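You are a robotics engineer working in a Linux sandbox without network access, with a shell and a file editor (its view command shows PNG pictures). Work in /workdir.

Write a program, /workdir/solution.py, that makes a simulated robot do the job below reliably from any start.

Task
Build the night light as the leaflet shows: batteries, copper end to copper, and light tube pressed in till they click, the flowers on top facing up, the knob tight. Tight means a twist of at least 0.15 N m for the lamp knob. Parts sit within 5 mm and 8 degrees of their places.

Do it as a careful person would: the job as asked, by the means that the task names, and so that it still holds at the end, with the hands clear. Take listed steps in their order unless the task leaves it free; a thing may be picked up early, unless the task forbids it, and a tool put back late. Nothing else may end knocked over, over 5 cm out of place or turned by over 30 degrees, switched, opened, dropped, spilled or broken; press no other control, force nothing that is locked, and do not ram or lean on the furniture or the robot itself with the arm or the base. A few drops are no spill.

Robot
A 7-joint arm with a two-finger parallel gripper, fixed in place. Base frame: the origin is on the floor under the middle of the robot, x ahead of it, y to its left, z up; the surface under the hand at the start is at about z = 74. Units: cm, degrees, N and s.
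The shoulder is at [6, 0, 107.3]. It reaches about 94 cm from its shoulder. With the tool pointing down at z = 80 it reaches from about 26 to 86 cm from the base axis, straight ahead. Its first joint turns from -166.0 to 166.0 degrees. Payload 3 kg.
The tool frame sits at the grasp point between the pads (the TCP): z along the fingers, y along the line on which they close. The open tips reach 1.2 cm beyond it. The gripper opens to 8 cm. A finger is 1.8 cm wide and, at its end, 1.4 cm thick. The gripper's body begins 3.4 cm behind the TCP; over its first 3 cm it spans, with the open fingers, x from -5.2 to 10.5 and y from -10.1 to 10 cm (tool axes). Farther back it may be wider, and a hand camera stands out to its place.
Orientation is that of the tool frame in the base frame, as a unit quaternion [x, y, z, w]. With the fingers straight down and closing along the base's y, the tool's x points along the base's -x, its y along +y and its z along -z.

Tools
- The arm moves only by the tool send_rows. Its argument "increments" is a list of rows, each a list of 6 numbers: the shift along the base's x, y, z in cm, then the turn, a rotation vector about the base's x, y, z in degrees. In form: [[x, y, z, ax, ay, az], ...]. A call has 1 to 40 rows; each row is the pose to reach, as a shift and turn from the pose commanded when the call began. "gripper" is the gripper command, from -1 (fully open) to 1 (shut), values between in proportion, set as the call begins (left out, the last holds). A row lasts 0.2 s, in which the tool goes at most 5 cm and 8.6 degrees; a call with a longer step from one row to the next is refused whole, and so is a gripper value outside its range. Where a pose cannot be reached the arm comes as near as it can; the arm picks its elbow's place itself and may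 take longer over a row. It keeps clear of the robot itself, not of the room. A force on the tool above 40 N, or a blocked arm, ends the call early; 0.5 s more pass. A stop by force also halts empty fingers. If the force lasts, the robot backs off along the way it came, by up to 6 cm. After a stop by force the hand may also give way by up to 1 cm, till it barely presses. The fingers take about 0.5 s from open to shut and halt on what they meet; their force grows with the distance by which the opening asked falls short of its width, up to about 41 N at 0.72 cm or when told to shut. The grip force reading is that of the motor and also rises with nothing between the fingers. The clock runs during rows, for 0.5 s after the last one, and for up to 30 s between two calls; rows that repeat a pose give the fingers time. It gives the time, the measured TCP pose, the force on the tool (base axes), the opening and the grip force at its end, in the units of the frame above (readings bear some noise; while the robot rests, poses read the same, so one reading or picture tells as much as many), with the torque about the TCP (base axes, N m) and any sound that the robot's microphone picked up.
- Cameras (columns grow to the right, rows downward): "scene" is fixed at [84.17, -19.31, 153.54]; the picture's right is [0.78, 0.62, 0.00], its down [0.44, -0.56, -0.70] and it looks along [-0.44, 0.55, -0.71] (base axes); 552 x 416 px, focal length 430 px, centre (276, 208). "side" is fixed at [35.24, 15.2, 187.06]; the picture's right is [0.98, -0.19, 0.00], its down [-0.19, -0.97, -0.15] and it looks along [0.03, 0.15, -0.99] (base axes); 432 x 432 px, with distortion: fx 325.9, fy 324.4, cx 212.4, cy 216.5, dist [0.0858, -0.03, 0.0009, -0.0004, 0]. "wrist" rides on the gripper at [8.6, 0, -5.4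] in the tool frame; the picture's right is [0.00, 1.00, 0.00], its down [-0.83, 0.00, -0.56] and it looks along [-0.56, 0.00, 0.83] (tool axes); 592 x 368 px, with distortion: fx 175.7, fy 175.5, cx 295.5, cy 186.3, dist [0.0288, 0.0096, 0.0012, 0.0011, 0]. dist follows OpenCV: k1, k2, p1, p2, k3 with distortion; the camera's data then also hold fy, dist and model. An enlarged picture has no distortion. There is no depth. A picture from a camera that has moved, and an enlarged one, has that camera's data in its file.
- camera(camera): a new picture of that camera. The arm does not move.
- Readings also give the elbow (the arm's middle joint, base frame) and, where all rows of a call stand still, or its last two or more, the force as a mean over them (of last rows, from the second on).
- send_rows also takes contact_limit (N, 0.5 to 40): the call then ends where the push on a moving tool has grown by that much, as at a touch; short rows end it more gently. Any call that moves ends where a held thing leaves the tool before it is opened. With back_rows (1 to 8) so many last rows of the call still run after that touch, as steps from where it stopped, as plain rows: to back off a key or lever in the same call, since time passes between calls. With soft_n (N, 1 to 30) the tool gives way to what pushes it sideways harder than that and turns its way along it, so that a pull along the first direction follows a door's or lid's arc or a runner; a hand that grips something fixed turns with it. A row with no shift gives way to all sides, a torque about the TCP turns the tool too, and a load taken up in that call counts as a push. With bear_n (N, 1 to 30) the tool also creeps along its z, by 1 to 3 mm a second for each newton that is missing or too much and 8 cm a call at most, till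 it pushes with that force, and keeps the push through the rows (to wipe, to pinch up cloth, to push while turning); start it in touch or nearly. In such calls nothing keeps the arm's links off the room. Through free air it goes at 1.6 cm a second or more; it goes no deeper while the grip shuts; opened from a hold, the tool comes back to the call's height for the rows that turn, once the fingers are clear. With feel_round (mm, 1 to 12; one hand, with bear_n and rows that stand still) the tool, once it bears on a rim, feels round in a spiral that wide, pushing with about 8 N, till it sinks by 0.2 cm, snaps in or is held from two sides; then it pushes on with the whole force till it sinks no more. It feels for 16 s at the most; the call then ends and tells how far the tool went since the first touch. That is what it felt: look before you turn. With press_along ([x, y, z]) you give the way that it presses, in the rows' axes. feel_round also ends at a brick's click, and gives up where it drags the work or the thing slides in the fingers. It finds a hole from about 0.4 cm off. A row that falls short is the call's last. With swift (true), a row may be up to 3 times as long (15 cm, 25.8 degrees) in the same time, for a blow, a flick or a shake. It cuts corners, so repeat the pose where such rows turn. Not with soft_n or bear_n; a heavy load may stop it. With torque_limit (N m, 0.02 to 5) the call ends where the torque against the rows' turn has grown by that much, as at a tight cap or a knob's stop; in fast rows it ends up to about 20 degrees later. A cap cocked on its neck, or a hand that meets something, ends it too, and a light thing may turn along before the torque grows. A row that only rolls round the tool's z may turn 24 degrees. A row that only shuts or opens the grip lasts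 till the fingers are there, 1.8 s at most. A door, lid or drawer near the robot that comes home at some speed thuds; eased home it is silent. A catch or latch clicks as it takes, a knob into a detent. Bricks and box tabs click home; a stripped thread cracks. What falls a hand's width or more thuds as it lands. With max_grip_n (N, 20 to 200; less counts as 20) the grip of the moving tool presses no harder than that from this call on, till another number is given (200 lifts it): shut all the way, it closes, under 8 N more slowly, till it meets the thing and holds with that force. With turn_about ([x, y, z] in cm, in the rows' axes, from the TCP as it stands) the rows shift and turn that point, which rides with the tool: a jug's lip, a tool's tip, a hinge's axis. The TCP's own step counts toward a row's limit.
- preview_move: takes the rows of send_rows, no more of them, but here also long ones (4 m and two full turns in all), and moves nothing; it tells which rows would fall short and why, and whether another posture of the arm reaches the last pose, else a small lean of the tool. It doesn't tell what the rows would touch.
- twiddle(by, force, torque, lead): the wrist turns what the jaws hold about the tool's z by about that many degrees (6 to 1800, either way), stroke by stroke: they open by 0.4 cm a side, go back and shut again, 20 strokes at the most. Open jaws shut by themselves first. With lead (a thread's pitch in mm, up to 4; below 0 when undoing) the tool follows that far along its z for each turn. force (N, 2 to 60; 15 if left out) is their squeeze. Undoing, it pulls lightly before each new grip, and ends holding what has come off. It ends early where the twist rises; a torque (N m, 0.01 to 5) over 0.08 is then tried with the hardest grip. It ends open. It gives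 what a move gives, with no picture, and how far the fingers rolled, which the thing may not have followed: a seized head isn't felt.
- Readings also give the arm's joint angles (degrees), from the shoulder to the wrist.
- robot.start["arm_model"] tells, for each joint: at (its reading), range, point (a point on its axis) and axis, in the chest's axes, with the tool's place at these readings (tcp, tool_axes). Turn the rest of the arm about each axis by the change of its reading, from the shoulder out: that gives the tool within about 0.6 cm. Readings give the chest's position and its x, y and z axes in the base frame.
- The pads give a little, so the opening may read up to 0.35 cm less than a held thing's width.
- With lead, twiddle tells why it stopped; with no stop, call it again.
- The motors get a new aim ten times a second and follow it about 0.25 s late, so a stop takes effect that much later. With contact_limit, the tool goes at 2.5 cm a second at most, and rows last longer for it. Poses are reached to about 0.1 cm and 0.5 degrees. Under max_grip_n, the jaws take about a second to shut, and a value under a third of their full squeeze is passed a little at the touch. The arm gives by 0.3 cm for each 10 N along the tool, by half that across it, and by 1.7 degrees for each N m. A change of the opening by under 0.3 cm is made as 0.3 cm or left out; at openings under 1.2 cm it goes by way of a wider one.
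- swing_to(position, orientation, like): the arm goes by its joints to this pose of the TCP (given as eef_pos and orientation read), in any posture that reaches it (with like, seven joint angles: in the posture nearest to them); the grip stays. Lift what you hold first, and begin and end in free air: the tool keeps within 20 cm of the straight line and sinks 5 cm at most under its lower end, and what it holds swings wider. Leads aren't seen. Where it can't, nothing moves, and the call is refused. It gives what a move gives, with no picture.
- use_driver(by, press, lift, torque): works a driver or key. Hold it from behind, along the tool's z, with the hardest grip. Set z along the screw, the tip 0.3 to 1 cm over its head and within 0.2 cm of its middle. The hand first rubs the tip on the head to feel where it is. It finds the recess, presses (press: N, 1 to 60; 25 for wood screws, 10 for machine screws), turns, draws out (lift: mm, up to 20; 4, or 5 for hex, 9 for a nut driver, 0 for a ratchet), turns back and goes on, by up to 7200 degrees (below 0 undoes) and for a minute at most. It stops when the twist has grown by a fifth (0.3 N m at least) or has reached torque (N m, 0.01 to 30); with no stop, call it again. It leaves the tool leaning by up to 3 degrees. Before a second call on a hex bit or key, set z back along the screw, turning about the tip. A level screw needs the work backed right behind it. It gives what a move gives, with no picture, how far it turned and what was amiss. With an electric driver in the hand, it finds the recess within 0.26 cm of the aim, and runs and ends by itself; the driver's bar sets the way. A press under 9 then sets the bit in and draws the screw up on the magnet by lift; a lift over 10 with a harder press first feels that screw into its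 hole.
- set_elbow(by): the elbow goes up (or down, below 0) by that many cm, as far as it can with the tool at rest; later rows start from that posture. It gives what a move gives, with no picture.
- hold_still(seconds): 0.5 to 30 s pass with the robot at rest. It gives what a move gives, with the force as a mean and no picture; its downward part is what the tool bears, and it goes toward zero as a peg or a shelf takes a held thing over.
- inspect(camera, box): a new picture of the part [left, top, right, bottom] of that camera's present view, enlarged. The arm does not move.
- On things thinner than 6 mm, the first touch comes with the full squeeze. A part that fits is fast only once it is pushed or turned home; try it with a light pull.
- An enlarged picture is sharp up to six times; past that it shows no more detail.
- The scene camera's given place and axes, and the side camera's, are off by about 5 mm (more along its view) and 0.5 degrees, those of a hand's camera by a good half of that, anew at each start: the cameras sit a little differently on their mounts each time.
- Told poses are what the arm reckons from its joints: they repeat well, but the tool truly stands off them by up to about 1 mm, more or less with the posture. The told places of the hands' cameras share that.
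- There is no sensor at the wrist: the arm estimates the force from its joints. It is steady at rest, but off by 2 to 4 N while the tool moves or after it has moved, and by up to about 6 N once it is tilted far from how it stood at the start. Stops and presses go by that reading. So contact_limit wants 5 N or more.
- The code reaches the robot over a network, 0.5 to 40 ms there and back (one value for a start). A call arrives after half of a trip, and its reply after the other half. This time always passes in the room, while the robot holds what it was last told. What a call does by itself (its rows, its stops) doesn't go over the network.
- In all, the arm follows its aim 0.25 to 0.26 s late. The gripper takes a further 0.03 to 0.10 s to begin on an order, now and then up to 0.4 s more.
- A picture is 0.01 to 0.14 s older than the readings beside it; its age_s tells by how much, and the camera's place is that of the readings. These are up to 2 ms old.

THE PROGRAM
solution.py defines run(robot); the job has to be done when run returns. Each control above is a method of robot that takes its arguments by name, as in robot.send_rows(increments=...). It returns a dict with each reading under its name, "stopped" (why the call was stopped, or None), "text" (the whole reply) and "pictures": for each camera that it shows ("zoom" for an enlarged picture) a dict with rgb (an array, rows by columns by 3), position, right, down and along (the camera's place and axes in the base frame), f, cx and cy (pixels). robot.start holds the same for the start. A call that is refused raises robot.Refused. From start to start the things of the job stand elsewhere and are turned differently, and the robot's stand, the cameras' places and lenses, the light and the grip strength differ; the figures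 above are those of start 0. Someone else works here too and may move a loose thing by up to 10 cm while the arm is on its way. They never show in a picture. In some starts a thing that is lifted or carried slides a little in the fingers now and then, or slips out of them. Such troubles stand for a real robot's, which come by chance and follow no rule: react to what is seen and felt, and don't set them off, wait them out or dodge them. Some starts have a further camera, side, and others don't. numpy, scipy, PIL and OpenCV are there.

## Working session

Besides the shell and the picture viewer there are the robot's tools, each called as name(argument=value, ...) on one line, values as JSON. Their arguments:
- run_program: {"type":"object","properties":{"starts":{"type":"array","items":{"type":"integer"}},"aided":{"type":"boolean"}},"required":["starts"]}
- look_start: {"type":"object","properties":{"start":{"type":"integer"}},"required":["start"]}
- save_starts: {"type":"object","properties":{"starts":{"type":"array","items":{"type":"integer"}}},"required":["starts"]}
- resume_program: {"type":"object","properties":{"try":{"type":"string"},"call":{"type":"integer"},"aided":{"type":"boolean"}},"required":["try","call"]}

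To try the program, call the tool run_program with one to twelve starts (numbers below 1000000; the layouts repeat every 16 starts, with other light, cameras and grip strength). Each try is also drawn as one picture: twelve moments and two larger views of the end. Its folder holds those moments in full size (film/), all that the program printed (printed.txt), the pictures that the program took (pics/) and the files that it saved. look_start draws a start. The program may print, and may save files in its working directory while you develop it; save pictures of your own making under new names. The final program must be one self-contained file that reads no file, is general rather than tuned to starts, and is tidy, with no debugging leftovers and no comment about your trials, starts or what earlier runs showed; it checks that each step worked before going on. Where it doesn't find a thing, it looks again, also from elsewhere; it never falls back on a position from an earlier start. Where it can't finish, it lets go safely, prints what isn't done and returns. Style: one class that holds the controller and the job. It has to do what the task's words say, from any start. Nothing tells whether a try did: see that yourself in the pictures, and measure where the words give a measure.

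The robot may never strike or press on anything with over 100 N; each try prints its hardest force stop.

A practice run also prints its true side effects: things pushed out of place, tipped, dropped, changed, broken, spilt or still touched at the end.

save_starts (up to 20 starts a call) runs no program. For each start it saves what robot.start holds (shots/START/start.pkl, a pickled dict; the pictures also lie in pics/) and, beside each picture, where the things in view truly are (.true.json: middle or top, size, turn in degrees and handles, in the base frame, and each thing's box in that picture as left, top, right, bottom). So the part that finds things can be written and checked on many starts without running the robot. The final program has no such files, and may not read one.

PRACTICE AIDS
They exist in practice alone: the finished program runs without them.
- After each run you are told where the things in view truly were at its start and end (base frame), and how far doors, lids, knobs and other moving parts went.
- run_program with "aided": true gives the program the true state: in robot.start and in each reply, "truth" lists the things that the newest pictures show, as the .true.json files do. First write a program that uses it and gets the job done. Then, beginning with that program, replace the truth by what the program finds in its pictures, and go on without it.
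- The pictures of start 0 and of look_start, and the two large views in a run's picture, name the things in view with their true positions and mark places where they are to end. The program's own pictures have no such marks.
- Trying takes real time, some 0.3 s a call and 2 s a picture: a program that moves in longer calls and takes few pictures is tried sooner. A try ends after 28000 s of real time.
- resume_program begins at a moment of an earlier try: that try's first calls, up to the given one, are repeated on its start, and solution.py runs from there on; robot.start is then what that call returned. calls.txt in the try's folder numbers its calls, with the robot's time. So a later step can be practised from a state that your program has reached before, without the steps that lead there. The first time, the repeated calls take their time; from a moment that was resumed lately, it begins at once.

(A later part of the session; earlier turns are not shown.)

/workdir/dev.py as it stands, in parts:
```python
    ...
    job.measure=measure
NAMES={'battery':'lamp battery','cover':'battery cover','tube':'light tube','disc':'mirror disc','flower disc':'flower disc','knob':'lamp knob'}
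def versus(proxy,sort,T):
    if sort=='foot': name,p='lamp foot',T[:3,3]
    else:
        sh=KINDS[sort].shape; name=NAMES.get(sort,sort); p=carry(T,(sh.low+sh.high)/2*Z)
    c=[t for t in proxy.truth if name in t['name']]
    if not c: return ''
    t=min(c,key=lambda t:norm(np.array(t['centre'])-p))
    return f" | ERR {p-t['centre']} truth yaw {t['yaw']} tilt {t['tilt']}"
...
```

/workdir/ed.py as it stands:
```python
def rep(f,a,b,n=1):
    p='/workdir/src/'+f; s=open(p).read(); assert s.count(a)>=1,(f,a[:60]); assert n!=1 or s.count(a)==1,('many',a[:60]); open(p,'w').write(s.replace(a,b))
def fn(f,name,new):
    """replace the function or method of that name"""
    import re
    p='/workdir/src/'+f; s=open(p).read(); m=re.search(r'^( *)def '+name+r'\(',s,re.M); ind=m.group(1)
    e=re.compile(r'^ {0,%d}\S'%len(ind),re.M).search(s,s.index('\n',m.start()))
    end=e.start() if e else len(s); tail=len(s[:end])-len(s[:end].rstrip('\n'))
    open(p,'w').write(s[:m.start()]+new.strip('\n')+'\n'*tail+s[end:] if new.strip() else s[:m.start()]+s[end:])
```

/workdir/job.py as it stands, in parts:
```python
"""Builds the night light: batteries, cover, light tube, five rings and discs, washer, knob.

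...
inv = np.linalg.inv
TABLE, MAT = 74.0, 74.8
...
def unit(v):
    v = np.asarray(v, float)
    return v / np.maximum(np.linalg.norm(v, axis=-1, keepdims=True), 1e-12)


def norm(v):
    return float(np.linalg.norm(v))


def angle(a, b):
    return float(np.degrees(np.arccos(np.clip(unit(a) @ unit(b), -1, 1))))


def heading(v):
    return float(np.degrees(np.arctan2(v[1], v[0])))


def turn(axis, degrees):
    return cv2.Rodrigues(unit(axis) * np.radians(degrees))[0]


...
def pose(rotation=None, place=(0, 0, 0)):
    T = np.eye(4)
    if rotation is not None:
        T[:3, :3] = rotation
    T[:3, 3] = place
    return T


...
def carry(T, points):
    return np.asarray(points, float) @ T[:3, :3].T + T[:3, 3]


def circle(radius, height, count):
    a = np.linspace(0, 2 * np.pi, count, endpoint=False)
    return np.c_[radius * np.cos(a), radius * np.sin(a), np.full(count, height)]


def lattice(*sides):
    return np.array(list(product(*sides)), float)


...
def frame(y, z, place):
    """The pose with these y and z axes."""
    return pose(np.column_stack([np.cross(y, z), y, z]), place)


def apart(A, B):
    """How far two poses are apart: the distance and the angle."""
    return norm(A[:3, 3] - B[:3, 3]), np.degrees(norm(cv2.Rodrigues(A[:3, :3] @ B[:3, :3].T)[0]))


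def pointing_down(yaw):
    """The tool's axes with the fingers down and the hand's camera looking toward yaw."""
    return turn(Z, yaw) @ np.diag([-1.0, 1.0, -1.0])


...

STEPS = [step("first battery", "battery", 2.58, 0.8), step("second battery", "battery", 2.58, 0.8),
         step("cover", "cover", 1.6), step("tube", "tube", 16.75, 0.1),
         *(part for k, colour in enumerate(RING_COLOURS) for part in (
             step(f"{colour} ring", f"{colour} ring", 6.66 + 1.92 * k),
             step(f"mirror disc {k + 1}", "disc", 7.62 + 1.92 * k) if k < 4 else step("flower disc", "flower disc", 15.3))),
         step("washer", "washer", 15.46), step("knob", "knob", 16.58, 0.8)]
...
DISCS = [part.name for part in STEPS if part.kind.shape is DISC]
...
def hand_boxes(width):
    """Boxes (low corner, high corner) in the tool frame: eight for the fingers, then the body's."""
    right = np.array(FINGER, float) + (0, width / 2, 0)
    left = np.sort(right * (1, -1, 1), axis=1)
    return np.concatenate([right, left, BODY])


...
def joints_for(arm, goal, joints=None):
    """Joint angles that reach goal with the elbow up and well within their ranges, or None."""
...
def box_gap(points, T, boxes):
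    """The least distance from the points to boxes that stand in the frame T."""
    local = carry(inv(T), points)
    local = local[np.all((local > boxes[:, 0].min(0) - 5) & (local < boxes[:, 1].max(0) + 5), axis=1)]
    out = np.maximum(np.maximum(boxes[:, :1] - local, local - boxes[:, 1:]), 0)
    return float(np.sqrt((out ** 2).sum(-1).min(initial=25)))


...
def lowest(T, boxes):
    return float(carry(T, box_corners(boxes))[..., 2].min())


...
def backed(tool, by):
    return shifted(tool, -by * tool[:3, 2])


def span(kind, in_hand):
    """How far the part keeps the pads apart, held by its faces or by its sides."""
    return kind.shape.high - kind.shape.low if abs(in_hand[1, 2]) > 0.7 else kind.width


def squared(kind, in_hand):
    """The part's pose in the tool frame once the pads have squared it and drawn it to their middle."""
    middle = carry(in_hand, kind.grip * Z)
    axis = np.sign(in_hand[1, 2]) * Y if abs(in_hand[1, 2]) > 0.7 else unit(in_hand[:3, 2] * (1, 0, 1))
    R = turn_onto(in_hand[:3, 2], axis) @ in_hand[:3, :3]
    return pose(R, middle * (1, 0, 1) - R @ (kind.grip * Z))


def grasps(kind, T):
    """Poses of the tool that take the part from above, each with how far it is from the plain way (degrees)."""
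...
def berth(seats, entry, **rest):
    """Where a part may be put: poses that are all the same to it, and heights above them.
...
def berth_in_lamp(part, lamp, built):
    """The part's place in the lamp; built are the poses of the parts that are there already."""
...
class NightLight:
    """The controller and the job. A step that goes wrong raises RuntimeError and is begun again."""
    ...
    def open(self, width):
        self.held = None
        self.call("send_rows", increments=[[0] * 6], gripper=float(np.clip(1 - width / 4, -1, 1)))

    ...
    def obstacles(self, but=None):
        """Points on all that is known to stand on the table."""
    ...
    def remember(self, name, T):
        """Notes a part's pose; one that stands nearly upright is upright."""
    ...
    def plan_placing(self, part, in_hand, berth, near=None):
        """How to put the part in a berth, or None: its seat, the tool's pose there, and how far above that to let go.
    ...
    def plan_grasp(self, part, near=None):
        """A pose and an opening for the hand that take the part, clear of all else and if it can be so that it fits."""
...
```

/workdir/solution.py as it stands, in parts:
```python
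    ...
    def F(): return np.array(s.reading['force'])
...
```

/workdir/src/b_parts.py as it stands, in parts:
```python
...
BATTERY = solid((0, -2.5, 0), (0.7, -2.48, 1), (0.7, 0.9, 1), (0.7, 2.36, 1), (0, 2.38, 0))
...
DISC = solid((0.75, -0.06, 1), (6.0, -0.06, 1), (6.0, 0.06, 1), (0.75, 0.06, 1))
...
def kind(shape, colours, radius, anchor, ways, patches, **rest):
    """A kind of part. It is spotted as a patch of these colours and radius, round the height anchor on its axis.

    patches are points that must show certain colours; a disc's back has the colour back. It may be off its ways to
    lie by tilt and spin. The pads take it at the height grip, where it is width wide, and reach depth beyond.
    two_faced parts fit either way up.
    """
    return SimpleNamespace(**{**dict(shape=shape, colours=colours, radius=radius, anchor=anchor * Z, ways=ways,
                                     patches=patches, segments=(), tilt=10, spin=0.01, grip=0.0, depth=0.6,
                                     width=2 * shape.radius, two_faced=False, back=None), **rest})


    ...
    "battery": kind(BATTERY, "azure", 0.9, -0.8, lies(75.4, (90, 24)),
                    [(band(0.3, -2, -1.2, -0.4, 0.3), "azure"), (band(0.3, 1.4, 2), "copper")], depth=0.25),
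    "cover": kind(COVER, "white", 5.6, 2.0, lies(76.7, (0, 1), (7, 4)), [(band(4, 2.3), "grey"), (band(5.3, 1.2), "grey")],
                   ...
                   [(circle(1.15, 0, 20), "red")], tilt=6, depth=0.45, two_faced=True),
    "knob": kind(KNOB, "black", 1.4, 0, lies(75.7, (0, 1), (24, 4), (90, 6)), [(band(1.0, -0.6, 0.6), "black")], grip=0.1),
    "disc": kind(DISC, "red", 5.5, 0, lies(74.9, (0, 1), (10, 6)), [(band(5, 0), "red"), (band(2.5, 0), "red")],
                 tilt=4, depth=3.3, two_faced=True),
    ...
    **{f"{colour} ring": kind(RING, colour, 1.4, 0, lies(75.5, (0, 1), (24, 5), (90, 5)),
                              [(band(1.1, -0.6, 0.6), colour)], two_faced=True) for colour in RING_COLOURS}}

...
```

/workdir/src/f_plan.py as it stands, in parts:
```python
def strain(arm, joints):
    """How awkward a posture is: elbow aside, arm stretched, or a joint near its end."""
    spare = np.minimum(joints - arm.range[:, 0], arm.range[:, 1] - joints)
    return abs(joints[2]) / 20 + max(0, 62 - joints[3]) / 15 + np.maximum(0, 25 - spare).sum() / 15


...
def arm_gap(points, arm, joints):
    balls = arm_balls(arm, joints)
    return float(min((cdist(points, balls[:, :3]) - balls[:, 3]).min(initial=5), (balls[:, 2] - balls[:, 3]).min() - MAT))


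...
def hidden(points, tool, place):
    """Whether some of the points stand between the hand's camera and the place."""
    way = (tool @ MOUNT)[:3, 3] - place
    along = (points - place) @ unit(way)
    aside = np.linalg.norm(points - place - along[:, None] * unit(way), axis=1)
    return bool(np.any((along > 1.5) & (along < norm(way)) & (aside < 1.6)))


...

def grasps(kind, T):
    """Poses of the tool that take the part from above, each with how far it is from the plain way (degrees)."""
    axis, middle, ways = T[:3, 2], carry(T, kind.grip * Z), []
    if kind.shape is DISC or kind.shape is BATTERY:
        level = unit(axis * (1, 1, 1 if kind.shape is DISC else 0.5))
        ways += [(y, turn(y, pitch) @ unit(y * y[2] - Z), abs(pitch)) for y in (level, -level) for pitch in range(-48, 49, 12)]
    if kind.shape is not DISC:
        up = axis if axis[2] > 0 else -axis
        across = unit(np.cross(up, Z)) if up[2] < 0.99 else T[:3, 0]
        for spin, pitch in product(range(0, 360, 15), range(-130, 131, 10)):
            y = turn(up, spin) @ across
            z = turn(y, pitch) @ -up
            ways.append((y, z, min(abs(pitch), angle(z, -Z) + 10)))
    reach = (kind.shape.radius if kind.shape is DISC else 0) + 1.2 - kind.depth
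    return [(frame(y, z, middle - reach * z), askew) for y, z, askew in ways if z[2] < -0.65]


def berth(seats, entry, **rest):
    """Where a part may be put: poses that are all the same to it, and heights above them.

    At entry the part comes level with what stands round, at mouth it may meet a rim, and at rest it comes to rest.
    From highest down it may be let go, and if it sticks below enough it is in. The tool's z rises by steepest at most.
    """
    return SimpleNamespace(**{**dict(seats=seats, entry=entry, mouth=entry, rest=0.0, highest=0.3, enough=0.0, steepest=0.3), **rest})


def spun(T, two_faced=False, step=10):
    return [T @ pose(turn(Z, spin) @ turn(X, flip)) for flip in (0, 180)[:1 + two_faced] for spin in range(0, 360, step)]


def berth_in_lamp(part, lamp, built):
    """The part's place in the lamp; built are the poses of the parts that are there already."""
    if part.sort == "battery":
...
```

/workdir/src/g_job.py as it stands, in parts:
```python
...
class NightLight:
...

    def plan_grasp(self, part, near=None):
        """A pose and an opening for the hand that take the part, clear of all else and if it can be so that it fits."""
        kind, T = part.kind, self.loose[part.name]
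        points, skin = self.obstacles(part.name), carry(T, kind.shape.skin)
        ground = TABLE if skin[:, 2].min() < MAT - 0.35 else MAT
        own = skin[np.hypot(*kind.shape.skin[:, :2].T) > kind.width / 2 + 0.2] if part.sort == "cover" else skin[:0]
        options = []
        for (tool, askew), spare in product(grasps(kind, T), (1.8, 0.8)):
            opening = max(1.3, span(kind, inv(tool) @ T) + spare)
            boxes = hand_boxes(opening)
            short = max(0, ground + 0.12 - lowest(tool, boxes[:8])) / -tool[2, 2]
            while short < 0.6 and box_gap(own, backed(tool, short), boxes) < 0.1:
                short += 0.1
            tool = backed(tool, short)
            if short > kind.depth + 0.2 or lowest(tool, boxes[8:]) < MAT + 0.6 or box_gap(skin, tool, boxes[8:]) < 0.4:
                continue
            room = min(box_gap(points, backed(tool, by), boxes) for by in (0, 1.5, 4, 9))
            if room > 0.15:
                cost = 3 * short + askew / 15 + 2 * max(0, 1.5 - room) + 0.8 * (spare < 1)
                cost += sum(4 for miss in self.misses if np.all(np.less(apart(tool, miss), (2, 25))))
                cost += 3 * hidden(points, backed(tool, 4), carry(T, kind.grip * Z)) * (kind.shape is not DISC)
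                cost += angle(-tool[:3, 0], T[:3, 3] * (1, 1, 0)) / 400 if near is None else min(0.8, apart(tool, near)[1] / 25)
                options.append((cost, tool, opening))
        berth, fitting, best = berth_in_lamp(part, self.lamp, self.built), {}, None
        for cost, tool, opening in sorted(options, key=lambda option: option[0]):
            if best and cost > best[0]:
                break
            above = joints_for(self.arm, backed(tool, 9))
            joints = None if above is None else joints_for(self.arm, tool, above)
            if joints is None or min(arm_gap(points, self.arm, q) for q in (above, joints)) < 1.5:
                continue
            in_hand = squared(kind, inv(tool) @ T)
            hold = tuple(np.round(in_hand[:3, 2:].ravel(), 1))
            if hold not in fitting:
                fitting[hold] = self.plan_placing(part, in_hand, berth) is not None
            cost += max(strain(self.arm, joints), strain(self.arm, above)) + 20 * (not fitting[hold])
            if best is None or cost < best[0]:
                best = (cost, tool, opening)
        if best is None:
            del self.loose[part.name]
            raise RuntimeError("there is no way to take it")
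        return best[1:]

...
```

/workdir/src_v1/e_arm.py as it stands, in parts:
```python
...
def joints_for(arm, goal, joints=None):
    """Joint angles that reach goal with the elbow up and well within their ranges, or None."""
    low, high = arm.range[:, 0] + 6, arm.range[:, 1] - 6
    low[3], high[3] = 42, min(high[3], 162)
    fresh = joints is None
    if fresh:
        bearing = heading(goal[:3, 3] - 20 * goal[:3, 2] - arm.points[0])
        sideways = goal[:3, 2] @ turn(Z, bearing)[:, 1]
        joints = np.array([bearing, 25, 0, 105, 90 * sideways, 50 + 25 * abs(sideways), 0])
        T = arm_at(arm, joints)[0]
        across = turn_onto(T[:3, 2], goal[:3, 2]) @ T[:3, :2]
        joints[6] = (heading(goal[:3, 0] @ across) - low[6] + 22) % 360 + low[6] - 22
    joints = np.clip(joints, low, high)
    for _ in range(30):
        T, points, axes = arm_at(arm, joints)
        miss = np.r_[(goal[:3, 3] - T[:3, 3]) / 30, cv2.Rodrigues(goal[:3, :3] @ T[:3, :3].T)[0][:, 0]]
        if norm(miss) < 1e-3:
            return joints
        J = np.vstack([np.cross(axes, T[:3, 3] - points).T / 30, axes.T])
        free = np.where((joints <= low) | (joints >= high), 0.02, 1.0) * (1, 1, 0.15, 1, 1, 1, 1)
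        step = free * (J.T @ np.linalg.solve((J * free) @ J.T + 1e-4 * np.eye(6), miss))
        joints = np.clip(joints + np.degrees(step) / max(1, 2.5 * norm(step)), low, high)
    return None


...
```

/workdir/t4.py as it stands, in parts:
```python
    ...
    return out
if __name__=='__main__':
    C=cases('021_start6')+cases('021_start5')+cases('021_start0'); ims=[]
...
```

```bash
cd /workdir; cat > t6.py <<'E'
"""offline: can every part of every saved layout be taken (truth poses)?"""
from off import *
import json,time
def scene(n):
    st=pickle.load(open(f'shots/{n}/start.pkl','rb')); s=NightLight(SimpleNamespace(start=st)); T={}
    for f in glob.glob(f'shots/{n}/pics/*.true.json'):
        for t in json.load(open(f))['things']: T[(t['name'],tuple(t['centre']))]=t
    T=list(T.values()); bat=iter(['first battery','second battery']); discs=[]
    for t in T:
        c=np.array(t['centre']); R=turn(Z,t['yaw']); nm=t['name']
        if nm=='lamp foot': s.lamp=pose(R,[*c[:2],74])
        elif nm=='battery cover': s.remember('cover',pose(R,c-1.9*Z))
        elif nm=='lamp battery': s.remember(next(bat),pose(R@turn(X,-90),c))
        elif nm=='light tube': s.remember('tube',pose(R,c+6.2*Z))
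        elif nm=='fibre washer': s.remember('washer',pose(R,c))
        elif 'ring' in nm: s.remember(nm,pose(R,c if t['tilt']<5 else [*c[:2],75.7]))
        elif 'disc' in nm: discs.append(t)
    fl=np.array([t for t in discs if 'flower' in t['name']][0]['centre'])
    discs.sort(key=lambda t:-norm(t['centre']-fl)); z=unit(np.array(discs[0]['centre'])-fl)
    for t in discs:
        name=DISCS[4-int(round(norm(t['centre']-fl)/5.6))]; D=frame(Z,z,t['centre'])
        s.holders[name]=carry(D, lattice(np.linspace(-5, 5, 15), (-4.4,), (-1, 0, 1))); s.remember(name,D)
    return s
if __name__=='__main__':
  for n in map(int,sys.argv[1:]):
    s=scene(n); out=[]
    for part in STEPS:
        if part.name in s.loose:
            t0=time.time(); T=s.loose[part.name]
            try:
                g,o=s.plan_grasp(part); ih=squared(part.kind,inv(g)@T); p=s.plan_placing(part,ih,berth_in_lamp(part,s.lamp,s.built))
                a=angle(g[:3,2],-Z); dt=time.time()-t0
                if p is None or a>5 or dt>3 or o-span(part.kind,ih)<1.1: out.append(f'{part.name}: tilt {a:.0f} spare {o-span(part.kind,ih):.1f} {"" if p else "UNPLACEABLE"} {dt:.0f}s')
                if n==0: print(part.name,p and (round(p.release,2),round(p.berth.entry,2),round(p.cost,1)))
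            except RuntimeError as e: out.append(f'{part.name}: FAIL')
            s.loose.pop(part.name,None)
        else: out.append(f'({part.name})') if part.name!='knob' else 0
        seats=berth_in_lamp(part,s.lamp,s.built).seats; s.built.append(inv(s.lamp)@seats[0])
    print(n,' | '.join(out),flush=True)
E
(python3 t6.py 0 1 2 3 4 5 6 7 > o1.txt 2>&1 &  python3 t6.py 8 9 10 11 12 13 14 15 > o2.txt 2>&1; wait); cat o1.txt o2.txt
```

```text
first battery (0.8, 3.6, np.float64(0.0))
second battery (0.8, 3.6, np.float64(0.0))
cover (0.0, np.float64(3.9), np.float64(0.1))
tube (0.1, np.float64(1.15), np.float64(0.0))
red ring (np.float64(6.74), np.float64(10.99), np.float64(1.4))
mirror disc 1 (np.float64(4.04), np.float64(9.19), np.float64(0.6))
orange ring (np.float64(4.82), np.float64(9.07), np.float64(0.6))
mirror disc 2 (np.float64(2.12), np.float64(7.27), np.float64(0.5))
yellow ring (np.float64(2.9), np.float64(7.15), np.float64(0.3))
mirror disc 3 (np.float64(1.7), np.float64(5.35), np.float64(0.4))
green ring (np.float64(0.98), np.float64(5.23), np.float64(0.1))
mirror disc 4 (np.float64(1.58), np.float64(3.43), np.float64(0.4))
blue ring (0.0, np.float64(3.31), np.float64(0.0))
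flower disc (np.float64(0.71), np.float64(1.51), np.float64(3.5))
washer (np.float64(0.59), np.float64(1.39), np.float64(0.1))
0 first battery: tilt 0 spare 0.8  4s | cover: tilt 0 spare 1.8  3s | red ring: tilt 10 spare 1.8  4s | orange ring: tilt 0 spare 1.8  3s | green ring: tilt 0 spare 1.8  4s | flower disc: tilt 12 spare 1.8  2s
1 first battery: tilt 0 spare 1.8 UNPLACEABLE 3s | second battery: tilt 12 spare 1.8  2s | cover: tilt 0 spare 1.8  4s | red ring: tilt 0 spare 1.8  4s | orange ring: tilt 40 spare 1.8  13s | yellow ring: tilt 0 spare 1.8  5s | green ring: tilt 10 spare 1.8  4s | blue ring: tilt 0 spare 1.8  4s | flower disc: tilt 24 spare 1.8  3s
2 second battery: tilt 12 spare 1.8  2s | cover: tilt 20 spare 1.8  9s | red ring: tilt 0 spare 1.8  6s | orange ring: tilt 0 spare 1.8  4s | yellow ring: tilt 0 spare 1.8  3s | blue ring: tilt 0 spare 1.8  3s
3 second battery: tilt 20 spare 1.8 UNPLACEABLE 3s | cover: tilt 0 spare 1.8  5s | red ring: tilt 10 spare 1.8  9s | orange ring: tilt 10 spare 1.8  8s | yellow ring: tilt 0 spare 1.8  4s | green ring: tilt 0 spare 1.8  5s
4 cover: tilt 0 spare 1.8  5s | red ring: tilt 0 spare 0.8  8s | orange ring: tilt 10 spare 1.8  9s | yellow ring: tilt 0 spare 1.8  5s | green ring: tilt 0 spare 1.8  7s | flower disc: tilt 12 spare 1.8  3s
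5 cover: tilt 20 spare 1.8  9s | red ring: tilt 0 spare 1.8  6s | orange ring: tilt 10 spare 1.8  8s | yellow ring: tilt 0 spare 1.8  5s | green ring: tilt 0 spare 1.8  4s
6 second battery: tilt 12 spare 1.8  1s | cover: tilt 0 spare 1.8  5s | red ring: tilt 0 spare 1.8  5s | orange ring: tilt 10 spare 1.8  8s | yellow ring: tilt 0 spare 1.8  4s | green ring: tilt 20 spare 1.8  7s | blue ring: tilt 0 spare 1.8  3s
7 cover: tilt 0 spare 1.8  5s | red ring: tilt 20 spare 1.8  12s | orange ring: tilt 10 spare 1.8  4s | yellow ring: tilt 0 spare 1.8  5s | green ring: tilt 10 spare 1.8  6s | flower disc: tilt 12 spare 1.8  3s
8 first battery: tilt 15 spare 0.8  3s | cover: tilt 20 spare 1.8  10s | red ring: tilt 0 spare 1.8  3s | orange ring: tilt 20 spare 1.8  7s | green ring: tilt 0 spare 1.8  3s
9 second battery: tilt 24 spare 1.8  1s | cover: tilt 20 spare 1.8  9s | tube: tilt 0 spare 1.8  3s | red ring: tilt 0 spare 1.8  4s | orange ring: tilt 10 spare 1.8  5s | yellow ring: tilt 0 spare 1.8  3s | green ring: FAIL | blue ring: tilt 0 spare 1.8  4s | flower disc: tilt 12 spare 1.8  3s | washer: tilt 0 spare 1.8  4s
10 second battery: tilt 12 spare 1.8  1s | cover: tilt 10 spare 1.8  9s | red ring: FAIL | orange ring: tilt 0 spare 1.8  5s | yellow ring: tilt 0 spare 1.8  5s | green ring: tilt 0 spare 1.8  3s
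11 second battery: tilt 24 spare 1.8  2s | cover: tilt 10 spare 1.8  7s | red ring: tilt 0 spare 1.8  11s | orange ring: FAIL | yellow ring: tilt 0 spare 1.8  4s | green ring: tilt 0 spare 1.8  10s
12 cover: tilt 10 spare 1.8  7s | red ring: FAIL | orange ring: tilt 0 spare 1.8  4s | yellow ring: tilt 0 spare 1.8  3s | green ring: tilt 0 spare 1.8  5s | flower disc: FAIL
13 first battery: tilt 10 spare 1.8 UNPLACEABLE 2s | cover: tilt 10 spare 1.8  7s | red ring: tilt 20 spare 1.8  7s | orange ring: tilt 0 spare 1.8  5s | yellow ring: tilt 0 spare 1.8  5s | flower disc: tilt 12 spare 1.8  3s
14 second battery: tilt 12 spare 1.8  2s | cover: tilt 0 spare 1.8  5s | red ring: tilt 0 spare 1.8  6s | orange ring: tilt 0 spare 1.8  5s | yellow ring: tilt 0 spare 1.8  4s | green ring: tilt 0 spare 1.8  4s | blue ring: tilt 0 spare 1.8  6s | flower disc: tilt 0 spare 1.8  3s
15 first battery: tilt 12 spare 1.8  4s | cover: tilt 0 spare 1.8  5s | red ring: tilt 0 spare 1.8  6s | orange ring: tilt 10 spare 1.8  5s | yellow ring: tilt 0 spare 1.8  5s | green ring: tilt 0 spare 1.8  5s | blue ring: tilt 0 spare 1.8  3s | flower disc: tilt 12 spare 1.8  4s
```

```bash
cd /workdir; cat > t7.py <<'E'
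from t6 import *
for n,name in ((9,'green ring'),(10,'red ring'),(11,'orange ring'),(12,'red ring'),(12,'flower disc')):
    s=scene(n); T=s.loose[name]; sh=s.arm.points[0]
    print(n,name,T[:3,3],'r',round(norm((T[:3,3]-sh)[:2]),1), 'shoulder',sh)
    for d in DISCS:
        if STEPS.index(STEP[d])>STEPS.index(STEP[name]): print('   in disc frame',d,carry(inv(s.loose[d]),T[:3,3]))
    for tilt in (0,10,20,30,40):
        b=heading(T[:3,3]-sh); R=turn(Z,b)@turn(Y,-tilt)@np.diag([-1.,1,-1]); g=pose(R,T[:3,3]+(5 if 'disc' in name else .6)*-R[:,2])
        q=joints_for(s.arm,g); q2=joints_for(s.arm,backed(g,9)); print('  tilt',tilt,None if q is None else q.round(), None if q2 is None else q2.round())
print(s.arm.range)
E
python3 t7.py
```

```text
9 green ring [85.6 35.6 75.7] r 87.2 shoulder [  6.     0.   107.29]
   in disc frame mirror disc 4 [  5.78  -5.5  -10.38]
   in disc frame flower disc [ 5.84 -5.5  -4.8 ]
  tilt 0 None None
  tilt 10 None None
  tilt 20 None [24. 62.  0. 61. -0. 37. -0.]
  tilt 30 [24. 80.  0. 44. -0. 26.  0.] [24. 56.  0. 77. -0. 17.  0.]
  tilt 40 [24. 78. -0. 54. -0.  8.  0.] [24. 56. -0. 86. -0. -2.  0.]
10 red ring [80.9 21.7 75.7] r 78.0 shoulder [  6.     0.   107.31]
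   in disc frame mirror disc 1 [  5.29  -5.5  -26.18]
   in disc frame mirror disc 2 [  5.24  -5.5  -20.59]
   in disc frame mirror disc 3 [  5.26  -5.5  -14.94]
   in disc frame mirror disc 4 [ 5.27 -5.5  -9.42]
   in disc frame flower disc [ 5.29 -5.5  -3.76]
  tilt 0 [16. 69.  0. 54. -0. 57.  0.] [16. 59.  0. 59. -0. 62.  0.]
  tilt 10 [16. 62. -0. 71. -0. 37.  0.] [16. 49. -0. 81. -0. 41.  0.]
  tilt 20 [16. 59. -0. 81. -0. 20.  0.] [16. 44. -0. 95. -0. 21.  0.]
  tilt 30 [16. 58. -0. 87. -0.  4.  0.] [ 16.  42.  -0. 105.  -0.   3.   0.]
  tilt 40 [ 16.  60.  -0.  90.  -0. -11.   0.] [ 16.  44.  -0. 111.  -0. -15.   0.]
11 orange ring [82.4 44.  74.9] r 88.2 shoulder [  6.02  -0.01 107.3 ]
   in disc frame mirror disc 2 [ -5.08  -6.3  -36.17]
   in disc frame mirror disc 3 [ -5.11  -6.3  -30.51]
   in disc frame mirror disc 4 [ -5.08  -6.3  -24.92]
   in disc frame flower disc [ -5.11  -6.3  -19.27]
  tilt 0 None None
  tilt 10 None None
  tilt 20 None [30. 66. -0. 54. -0. 40. -0.]
  tilt 30 None [30. 59. -0. 73. -0. 18. -0.]
  tilt 40 [30. 84. -0. 44. -0. 12. -0.] [30. 58. -0. 83. -0. -1. -0.]
12 red ring [65.4 11.7 75.7] r 60.5 shoulder [  6.    -0.01 107.3 ]
   in disc frame mirror disc 1 [ 2.92 -5.5   3.07]
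   in disc frame mirror disc 2 [ 2.87 -5.5   8.63]
   in disc frame mirror disc 3 [ 2.88 -5.5  14.26]
   in disc frame mirror disc 4 [ 2.9  -5.5  19.88]
   in disc frame flower disc [ 2.92 -5.5  25.5 ]
  tilt 0 [ 11.  39.   0. 113.   0.  28.  -0.] [ 11.  27.   0. 115.   0.  37.  -0.]
  tilt 10 [ 11.  37.   0. 120.   0.  13.  -0.] [ 11.  23.   0. 126.   0.  20.  -0.]
  tilt 20 [ 11.  38.   0. 125.   0.  -3.  -0.] [ 11.  22.   0. 135.   0.   3.  -0.]
  tilt 30 [ 11.  41.   0. 128.   0. -19.  -0.] [ 11.  24.   0. 142.   0. -16.  -0.]
  tilt 40 None None
12 flower disc [83.6 29.8 81.2] r 83.1 shoulder [  6.    -0.01 107.3 ]
  tilt 0 None None
  tilt 10 [21. 63.  0. 53.  0. 54. -0.] [21. 51.  0. 61.  0. 58. -0.]
  tilt 20 [21. 54.  0. 73.  0. 33. -0.] [21. 40.  0. 84.  0. 35. -0.]
  tilt 30 [21. 51.  0. 84.  0. 15. -0.] [21. 36.  0. 99.  0. 15. -0.]
  tilt 40 [21. 51.  0. 91.  0. -2. -0.] [ 21.  35.   0. 109.   0.  -4.  -0.]
[[-164.  164.]
 [ -99.   99.]
 [-164.  164.]
 [   6.  174.]
 [-164.  164.]
 [ -33.  179.]
 [-209.  119.]]
```

```bash
cd /workdir; cat > t7.py <<'E'
from t6 import *
s=scene(12); part=STEP['flower disc']; T=s.loose[part.name]
for n in list(s.loose):
    if n not in('flower disc','washer'): del s.loose[n]
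pts=s.obstacles(part.name)
for g,a in grasps(part.kind,T):
    b=hand_boxes(1.92); q=joints_for(s.arm,g); q2=joints_for(s.arm,backed(g,9))
    print(a,g[:3,2],'r',round(norm((g[:3,3]-s.arm.points[0])[:2]),1),'low',round(lowest(g,b[8:]),1),'gap',round(box_gap(pts,g,b),1),None if q is None else q.round(),None if q2 is None else q2.round())
print(s.arm.points,s.arm.at)
E
python3 t7.py; grep -l "left the tool" runs/01*/printed.txt; ls runs/015_start0 runs/016_start0; tail -5 runs/015_start0/printed.txt runs/016_start0/printed.txt | cut -c1-250
```

```text
48 [-0.46  0.58 -0.67] r 84.3 low 79.8 gap 5.0 None None
36 [-0.36  0.46 -0.81] r 84.1 low 82.9 gap 5.0 None None
24 [-0.25  0.32 -0.91] r 83.8 low 85.9 gap 5.0 None None
12 [-0.13  0.16 -0.98] r 83.5 low 88.6 gap 5.0 None None
0 [ 0.  0. -1.] r 83.1 low 89.7 gap 5.0 None None
12 [ 0.13 -0.16 -0.98] r 82.8 low 89.1 gap 5.0 None None
24 [ 0.25 -0.32 -0.91] r 82.5 low 87.8 gap 5.0 None None
36 [ 0.36 -0.46 -0.81] r 82.3 low 85.8 gap 5.0 None [ 34.  62.   1.  46. -39.  73. -82.]
48 [ 0.46 -0.58 -0.67] r 82.1 low 83.6 gap 5.0 None [ 38.  66.   1.  46. -51.  76. -74.]
48 [ 0.46 -0.58 -0.67] r 82.1 low 79.8 gap 5.0 None [ 37.  66.   2.  46. -52.  76. 106.]
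36 [ 0.36 -0.46 -0.81] r 82.3 low 82.9 gap 5.0 None [ 32.  63.   4.  46. -42.  73.  99.]
24 [ 0.25 -0.32 -0.91] r 82.5 low 85.9 gap 5.0 None None
12 [ 0.13 -0.16 -0.98] r 82.8 low 88.6 gap 5.0 None None
0 [ 0.  0. -1.] r 83.1 low 89.7 gap 5.0 None None
12 [-0.13  0.16 -0.98] r 83.5 low 89.1 gap 5.0 None None
24 [-0.25  0.32 -0.91] r 83.8 low 87.8 gap 5.0 None None
36 [-0.36  0.46 -0.81] r 84.1 low 85.8 gap 5.0 None None
48 [-0.46  0.58 -0.67] r 84.3 low 83.6 gap 5.0 None None
[[  6.    -0.01 107.3 ]
 [  6.    -0.01 107.3 ]
 [-10.11  -8.02 133.28]
 [ -3.83  -5.44 137.97]
 [ 30.68  10.08 127.45]
 [ 30.68  10.08 127.45]
 [ 38.68  13.76 116.74]] [ 26.44 -34.7   -3.35 152.33  -2.17  62.37  24.66]
runs/012_start0/printed.txt
runs/017_start0/printed.txt
runs/015_start0:
calls.txt
film
film.png
pics
printed.txt
shots.pkl
solution.py

runs/016_start0:
calls.txt
film
film.png
pics
printed.txt
solution.pytail: option used in invalid context -- 5
```

```bash
cd /workdir; python3 - <<'E'
from ed import *
fn('f_plan.py','grasps','''
def grasps(kind, T):
    """Ways to take the part from above, the plainest first: how awkward each is, the tool's pose and its opening.

    In the awkward ones the closing pads tip the part a little, or push it to their middle.
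    """
    axis, middle, ways = T[:3, 2], carry(T, kind.grip * Z), []
    if kind.shape is DISC or kind.shape is BATTERY:
        level = unit(axis * (1, 1, 1 if kind.shape is DISC else 0.5))
        ways += [(abs(pitch) / 15, y, turn(y, pitch) @ unit(y * y[2] - Z)) for y in (level, -level) for pitch in range(-48, 49, 6)]
    if kind.shape is not DISC:
        up = axis if axis[2] > 0 else -axis
        across = unit(np.cross(up, Z)) if up[2] < 0.99 else T[:3, 0]
        for spin in range(0, 360, 10):
            y = turn(up, spin) @ across
            for pitch in range(-135, 136, 5):
                z = turn(y, pitch) @ -up
                if z[2] < -0.65:
                    ways.append((min(abs(pitch), angle(z, -Z) + 10) / 15 + 0.4 * (pitch % 10 + spin % 20 > 0), y, z))
    radius = kind.shape.radius if kind.shape is DISC else 0
    variants = list(product((0, -7, 7, -14, 14), (0, -2, 2)[:1 + 2 * kind.slides], (1.8, 0.8)))
    extras = [abs(roll) / 4 + 1.2 * abs(aside) + 0.8 * (spare < 1) for roll, aside, spare in variants]
    costs = np.add.outer([way[0] for way in ways], extras)
    for i, k in zip(*np.unravel_index(np.argsort(costs, axis=None), costs.shape)):
        (_, y, z), (roll, aside, spare) = ways[i], variants[k]
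        tool, pivot = frame(y, z, middle + aside * y - (radius + 1.2 - kind.depth) * z), middle - radius * Z
        R = turn(tool[:3, 0], roll)
        tool = pose(R, pivot - R @ pivot) @ tool
        opening = span(kind, inv(tool) @ T) + 2 * abs(aside) + (4 * radius + 2) * np.sin(np.radians(abs(roll))) + spare
        if opening <= 8 and tool[2, 2] < -0.65:
            yield costs[i, k], tool, max(1.3, opening)
''')
rep('b_parts.py','two_faced parts fit either way up.','two_faced parts fit either way up; one that slides lies free on the table.')
rep('b_parts.py','two_faced=False, back=None)','two_faced=False, slides=False, back=None)')
rep('b_parts.py','depth=0.25)','depth=0.25, slides=True)')
rep('b_parts.py','"black")], grip=0.1)','"black")],\n                 grip=0.1, slides=True)')
rep('b_parts.py','colour)], two_faced=True)','colour)], two_faced=True, slides=True)')
rep('e_arm.py','''    low, high = arm.range[:, 0] + 6, arm.range[:, 1] - 6
''','''    shoulder, elbow, wrist = carry(inv(goal), arm.points[0]), arm.points[3], carry(inv(arm.tool), arm.points[5])
    length = norm(elbow - arm.points[0]) + norm(elbow - arm.points[5])
    if np.hypot(norm(shoulder[:2]) - norm(wrist[:2]), shoulder[2] - wrist[2]) > length - 0.6:
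        return None
    low, high = arm.range[:, 0] + 6, arm.range[:, 1] - 6
''')
fn('g_job.py','plan_grasp','''
    def plan_grasp(self, part, near=None):
        """A pose and an opening for the hand that take the part, clear of all else and if it can be so that it fits."""
        kind, T = part.kind, self.loose[part.name]
        points, skin, middle = self.obstacles(part.name), carry(T, kind.shape.skin), carry(T, kind.grip * Z)
        nearby = points[np.linalg.norm(points - middle, axis=1) < 32]
        ground = TABLE if skin[:, 2].min() < MAT - 0.35 else MAT
        own = skin[np.hypot(*kind.shape.skin[:, :2].T) > kind.width / 2 + 0.2] if part.sort == "cover" else skin[:0]
        berth, fitting, best = berth_in_lamp(part, self.lamp, self.built), {}, (np.inf,)
        for cost, tool, opening in grasps(kind, T):
            if cost > min(best[0], 7):
                break
            boxes = hand_boxes(opening)
            short = max(0, ground + 0.12 - lowest(tool, boxes[:8]), MAT + 0.3 - lowest(tool, boxes[8:])) / -tool[2, 2]
            while short < 0.6 and len(own) and box_gap(own, backed(tool, short), boxes) < 0.1:
                short += 0.1
            tool, cost = backed(tool, short), cost + 3 * short
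            if short > kind.depth + 0.2 or cost > best[0] or box_gap(nearby, tool, boxes) < 0.15:
                continue
            in_hand = squared(kind, inv(tool) @ T)
            closing = np.concatenate([hand_boxes(width)[:8] for width in np.linspace(span(kind, in_hand), opening, 2)])
            room = min(box_gap(nearby, tool, closing), *(box_gap(nearby, backed(tool, by), boxes) for by in (0, 1.5, 4, 9)))
            cost += 2 * max(0, 1.5 - room) + 3 * (kind.shape is not DISC and hidden(nearby, backed(tool, 4), middle))
            cost += sum(4 for miss in self.misses if np.all(np.less(apart(tool, miss), (2, 25))))
            cost += angle(-tool[:3, 0], T[:3, 3] * (1, 1, 0)) / 400 if near is None else min(0.8, apart(tool, near)[1] / 25)
            if room < 0.15 or cost > best[0] or box_gap(skin, tool, boxes[8:]) < 0.4:
                continue
            joints = joints_for(self.arm, tool)
            above = None if joints is None else joints_for(self.arm, backed(tool, 9), joints)
            if above is None or min(arm_gap(points, self.arm, q) for q in (above, joints)) < 1.2:
                continue
            hold = tuple(np.round(in_hand[:3, 2:].ravel(), 1))
            if hold not in fitting:
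                fitting[hold] = self.plan_placing(part, in_hand, berth) is not None
            cost += max(strain(self.arm, joints), strain(self.arm, above)) + 8 * (not fitting[hold])
            if cost < best[0]:
                best = (cost, tool, opening)
        if np.isinf(best[0]):
            del self.loose[part.name]
            raise RuntimeError("there is no way to take it")
        return best[1:]
''')
s=open('t6.py').read().replace("if p is None or a>5 or dt>3 or o-span(part.kind,ih)<1.1","if p is None or a>15 or dt>3 or abs(o-span(part.kind,ih)-1.8)>.05").replace("if n==0:","if 0:")
s=s.replace("""spare {o-span(part.kind,ih):.1f}""","""spare {o-span(part.kind,ih):.1f} room {box_gap(s.obstacles(part.name),g,hand_boxes(o)):.1f} z {ih[2,3]:.1f}""")
open('t6.py','w').write(s)
E
sh build.sh; export OMP_NUM_THREADS=1 OPENBLAS_NUM_THREADS=1; (python3 t6.py 0 1 2 3 4 5 6 7 > o1.txt 2>&1 &  python3 t6.py 8 9 10 11 12 13 14 15 > o2.txt 2>&1; wait); cat o1.txt o2.txt
```

```text
0 first battery: tilt 0 spare 0.8 room 1.2 z 1.0  5s | red ring: tilt 10 spare 1.8 room 1.8 z 0.6  3s | mirror disc 1: tilt 0 spare 1.8 room 1.3 z 3.9  3s
1 first battery: tilt 48 spare 1.8 room 0.4 z 1.3  30s | orange ring: tilt 40 spare 1.8 room 1.1 z 0.9  54s | flower disc: tilt 24 spare 1.8 room 5.0 z 5.1  3s
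2 cover: tilt 20 spare 1.8 room 4.5 z 4.0  8s
3 second battery: tilt 20 spare 1.8 room 1.4 z 1.0 UNPLACEABLE 40s | red ring: tilt 5 spare 1.8 room 0.4 z 0.6  14s | orange ring: tilt 10 spare 1.8 room 1.4 z 0.6  8s
4 red ring: tilt 5 spare 0.8 room 0.4 z 0.6  14s | orange ring: tilt 10 spare 1.8 room 1.4 z 0.6  5s
5 cover: tilt 20 spare 1.8 room 5.0 z 4.0  5s | flower disc: tilt 6 spare 1.8 room 5.0 z 5.1  3s
6 mirror disc 1: tilt 0 spare 1.8 room 1.3 z 3.9  4s
7 red ring: tilt 30 spare 1.8 room 1.4 z 0.8  7s
8 first battery: tilt 18 spare 1.8 room 0.3 z 0.9  10s | cover: tilt 20 spare 1.8 room 5.0 z 4.0  13s | orange ring: tilt 20 spare 1.8 room 5.0 z 0.7  11s
9 second battery: tilt 24 spare 1.8 room 1.5 z 1.0  1s | cover: tilt 20 spare 1.8 room 1.7 z 4.0  9s | red ring: tilt 0 spare 1.8 room 3.3 z 0.6  4s | orange ring: tilt 10 spare 1.8 room 1.6 z 0.6  7s | green ring: FAIL | flower disc: tilt 12 spare 1.8 room 5.0 z 5.1  3s
10 cover: tilt 10 spare 1.8 room 5.0 z 4.0  6s | red ring: FAIL
11 second battery: tilt 24 spare 1.8 room 0.9 z 1.0  8s | red ring: tilt 0 spare 1.8 room 0.2 z 0.6  12s | mirror disc 1: tilt 0 spare 1.8 room 1.3 z 3.9  4s | orange ring: tilt 35 spare 4.8 room 4.4 z 0.9  44s | flower disc: tilt 0 spare 1.8 room 5.0 z 5.1  4s
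12 cover: tilt 10 spare 1.8 room 1.9 z 4.0  3s | red ring: tilt 30 spare 1.8 room 0.9 z 0.8  12s | flower disc: tilt 7 spare 5.0 room 5.0 z 5.1  2s
13 first battery: tilt 20 spare 5.8 room 0.3 z 1.0 UNPLACEABLE 34s | cover: tilt 10 spare 1.8 room 5.0 z 4.0  4s | red ring: tilt 20 spare 1.8 room 1.4 z 0.7  6s | mirror disc 1: tilt 0 spare 1.8 room 1.3 z 3.9  3s
14 
15 first battery: tilt 18 spare 1.8 room 1.7 z 1.0  3s
```

```bash
cd /workdir; export OMP_NUM_THREADS=1 OPENBLAS_NUM_THREADS=1; cat > t7.py <<'E'
from t6 import *
import cProfile,pstats
s=scene(1)
pr=cProfile.Profile(); pr.enable()
s.plan_grasp(STEP['first battery'])
pr.disable(); pstats.Stats(pr).sort_stats('cumtime').print_stats(14)
E
cat > t8.py <<'E'
from t6 import *
from scipy.optimize import differential_evolution as de
for n,name in ((9,'green ring'),(10,'red ring')):
    s=scene(n); k=STEPS.index(STEP[name])
    for p in STEPS[:k]: s.loose.pop(p.name,None)
    T=s.loose[name]; pts=s.obstacles(name); pts=pts[np.linalg.norm(pts-T[:3,3],axis=1)<30]; S=s.arm.points[0]
    wrist=carry(inv(s.arm.tool), s.arm.points[5]); L=norm(s.arm.points[3]-S)+norm(s.arm.points[3]-s.arm.points[5])
    for rmax,amax in ((0,0),(14,0),(0,2.1),(14,2.1),(25,2.1)):
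        def mk(x):
            R=pointing_down(x[0])@turn(Y,x[1])@turn(X,x[2]*rmax)
            g=pose(R,T[:3,3]+R@[0,x[3]*amax,-x[4]]); b=hand_boxes(2.8+2*abs(x[3]*amax)+.8+2*np.sin(np.radians(abs(x[2]*rmax))))
            sh=carry(inv(g),S); reach=L-.7-np.hypot(norm(sh[:2])-norm(wrist[:2]),sh[2]-wrist[2])
            inside=carry(inv(g),pts); d=np.max(np.maximum(b[:,:1]-inside,inside-b[:,1:]),axis=-1).min()
            return [d,reach,lowest(g,b[8:])-MAT,lowest(g,b[:8])-MAT+.6]
        r=de(lambda x:-min(mk(x)),[(-180,180),(-55,55),(-1,1),(-1,1),(.6,1.4)],seed=0,maxiter=40,popsize=12,tol=0,polish=False)
        print(n,rmax,amax,r.x,np.array(mk(r.x)),flush=True)
E
python3 t7.py | grep -v "^$" | cut -c1-130 & python3 t8.py; wait
```

```text
9 0 0 [ 68.32 -37.04  -0.53  -0.26   1.04] [-1.64 -0.99 -0.94  0.83]
9 14 0 [-130.82   41.68    0.99   -0.51    1.19] [-1.33 -0.49  0.95  0.27]
         3051002 function calls (3050682 primitive calls) in 33.361 seconds
   Ordered by: cumulative time
   List reduced from 164 to 14 due to restriction <14>
   ncalls  tottime  percall  cumtime  percall filename:lineno(function)
        1    0.231    0.231   33.361   33.361 /workdir/job.py:1215(plan_grasp)
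       34    0.440    0.013   21.388    0.629 /workdir/job.py:1177(plan_placing)
    24393    7.850    0.000   19.663    0.001 /workdir/job.py:676(box_gap)
   162556    5.201    0.000    5.201    0.000 {method 'reduce' of 'numpy.ufunc' objects}
    45668    4.731    0.000    4.775    0.000 /workdir/job.py:72(carry)
    18200    0.134    0.000    4.065    0.000 /workdir/job.py:696(lowest)
    18200    2.175    0.000    3.150    0.000 /workdir/job.py:253(box_corners)
     4142    0.487    0.000    2.770    0.001 /workdir/job.py:725(grasps)
      553    0.292    0.001    1.723    0.003 /workdir/job.py:630(joints_for)
      320    0.516    0.002    1.580    0.005 /workdir/job.py:691(arm_gap)
5737/5425    0.014    0.000    1.561    0.000 {built-in method builtins.min}
9 0 2.1 [-115.98   39.76   -0.61    0.91    1.38] [-1.34 -1.32  1.97  1.06]
9 14 2.1 [-124.66   43.07    0.49    0.94    1.26] [-1.38 -1.22  1.06  0.28]
9 25 2.1 [-144.23   44.54    0.88    0.79    1.25] [-1.25 -0.57 -0.73 -0.95]
10 0 0 [-137.73    4.96    0.44   -0.54    1.38] [-0.34  2.95  5.47  1.6 ]
10 14 0 [-145.85    4.65    0.99   -0.29    1.26] [-0.25  1.13  2.79  0.65]
10 0 2.1 [46.78  0.07 -0.54 -1.    0.92] [0.23 0.23 5.22 1.22]
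10 14 2.1 [-146.15    2.39    0.79    0.95    1.4 ] [0.05 0.06 3.16 0.22]
10 25 2.1 [-137.48    2.41    0.24    0.99    1.37] [0.13 0.14 4.27 0.85]
```

```bash
cd /workdir; export OMP_NUM_THREADS=1 OPENBLAS_NUM_THREADS=1; cat > t8.py <<'E'
from t6 import *
im=np.full((900,900,3),255,'u1'); K=14
def px(x,z): return int(450+K*x),int(450+K*(z-11))
for k in range(5): cv2.line(im,px(-6,5.6*k),px(6,5.6*k),(0,0,0),2)
col=dict(red=(0,0,255),orange=(0,140,255),yellow=(0,200,200),green=(0,160,0),blue=(255,0,0))
for n in range(16):
    s=scene(n); F=s.loose['flower disc']; S=s.arm.points[0]
    print(n,'flower r',round(norm((F[:3,3]-S)[:2])),'lamp r',round(norm((s.lamp[:3,3]-S)[:2])),'rack vs bearing',round(heading(-F[:3,2])-heading(F[:3,3]-S)),end=' | ')
    for c in RING_COLOURS:
        p=carry(inv(F),s.loose[c+' ring'][:3,3]); cv2.circle(im,px(p[0],p[2]),int(1.4*K),col[c],2); cv2.putText(im,str(n),np.array(px(p[0],p[2]))+(-8,5),0,.45,col[c],1)
    print([round(norm((s.loose[c+' ring'][:3,3]-S)[:2])) for c in RING_COLOURS])
cv2.imwrite('a.png',im)
E
python3 t8.py
```

```text
0 flower r 79 lamp r 65 rack vs bearing 27 | [52, 68, 55, 65, 56]
1 flower r 83 lamp r 74 rack vs bearing 29 | [66, 83, 64, 72, 72]
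2 flower r 78 lamp r 70 rack vs bearing 23 | [67, 75, 46, 51, 66]
3 flower r 69 lamp r 57 rack vs bearing 31 | [45, 75, 39, 50, 50]
4 flower r 80 lamp r 68 rack vs bearing 29 | [64, 81, 59, 68, 52]
5 flower r 79 lamp r 63 rack vs bearing 31 | [55, 75, 68, 62, 53]
6 flower r 72 lamp r 65 rack vs bearing 27 | [49, 72, 48, 61, 54]
7 flower r 79 lamp r 59 rack vs bearing 35 | [65, 78, 57, 67, 48]
8 flower r 69 lamp r 61 rack vs bearing 20 | [40, 85, 41, 52, 45]
9 flower r 81 lamp r 78 rack vs bearing 17 | [52, 79, 52, 87, 71]
10 flower r 72 lamp r 59 rack vs bearing 26 | [78, 72, 49, 54, 46]
11 flower r 72 lamp r 60 rack vs bearing 23 | [55, 88, 44, 59, 47]
12 flower r 83 lamp r 70 rack vs bearing 17 | [61, 77, 54, 67, 61]
13 flower r 81 lamp r 72 rack vs bearing 24 | [59, 78, 64, 55, 55]
14 flower r 75 lamp r 61 rack vs bearing 32 | [47, 77, 67, 54, 56]
15 flower r 80 lamp r 69 rack vs bearing 28 | [55, 79, 58, 65, 62]
```

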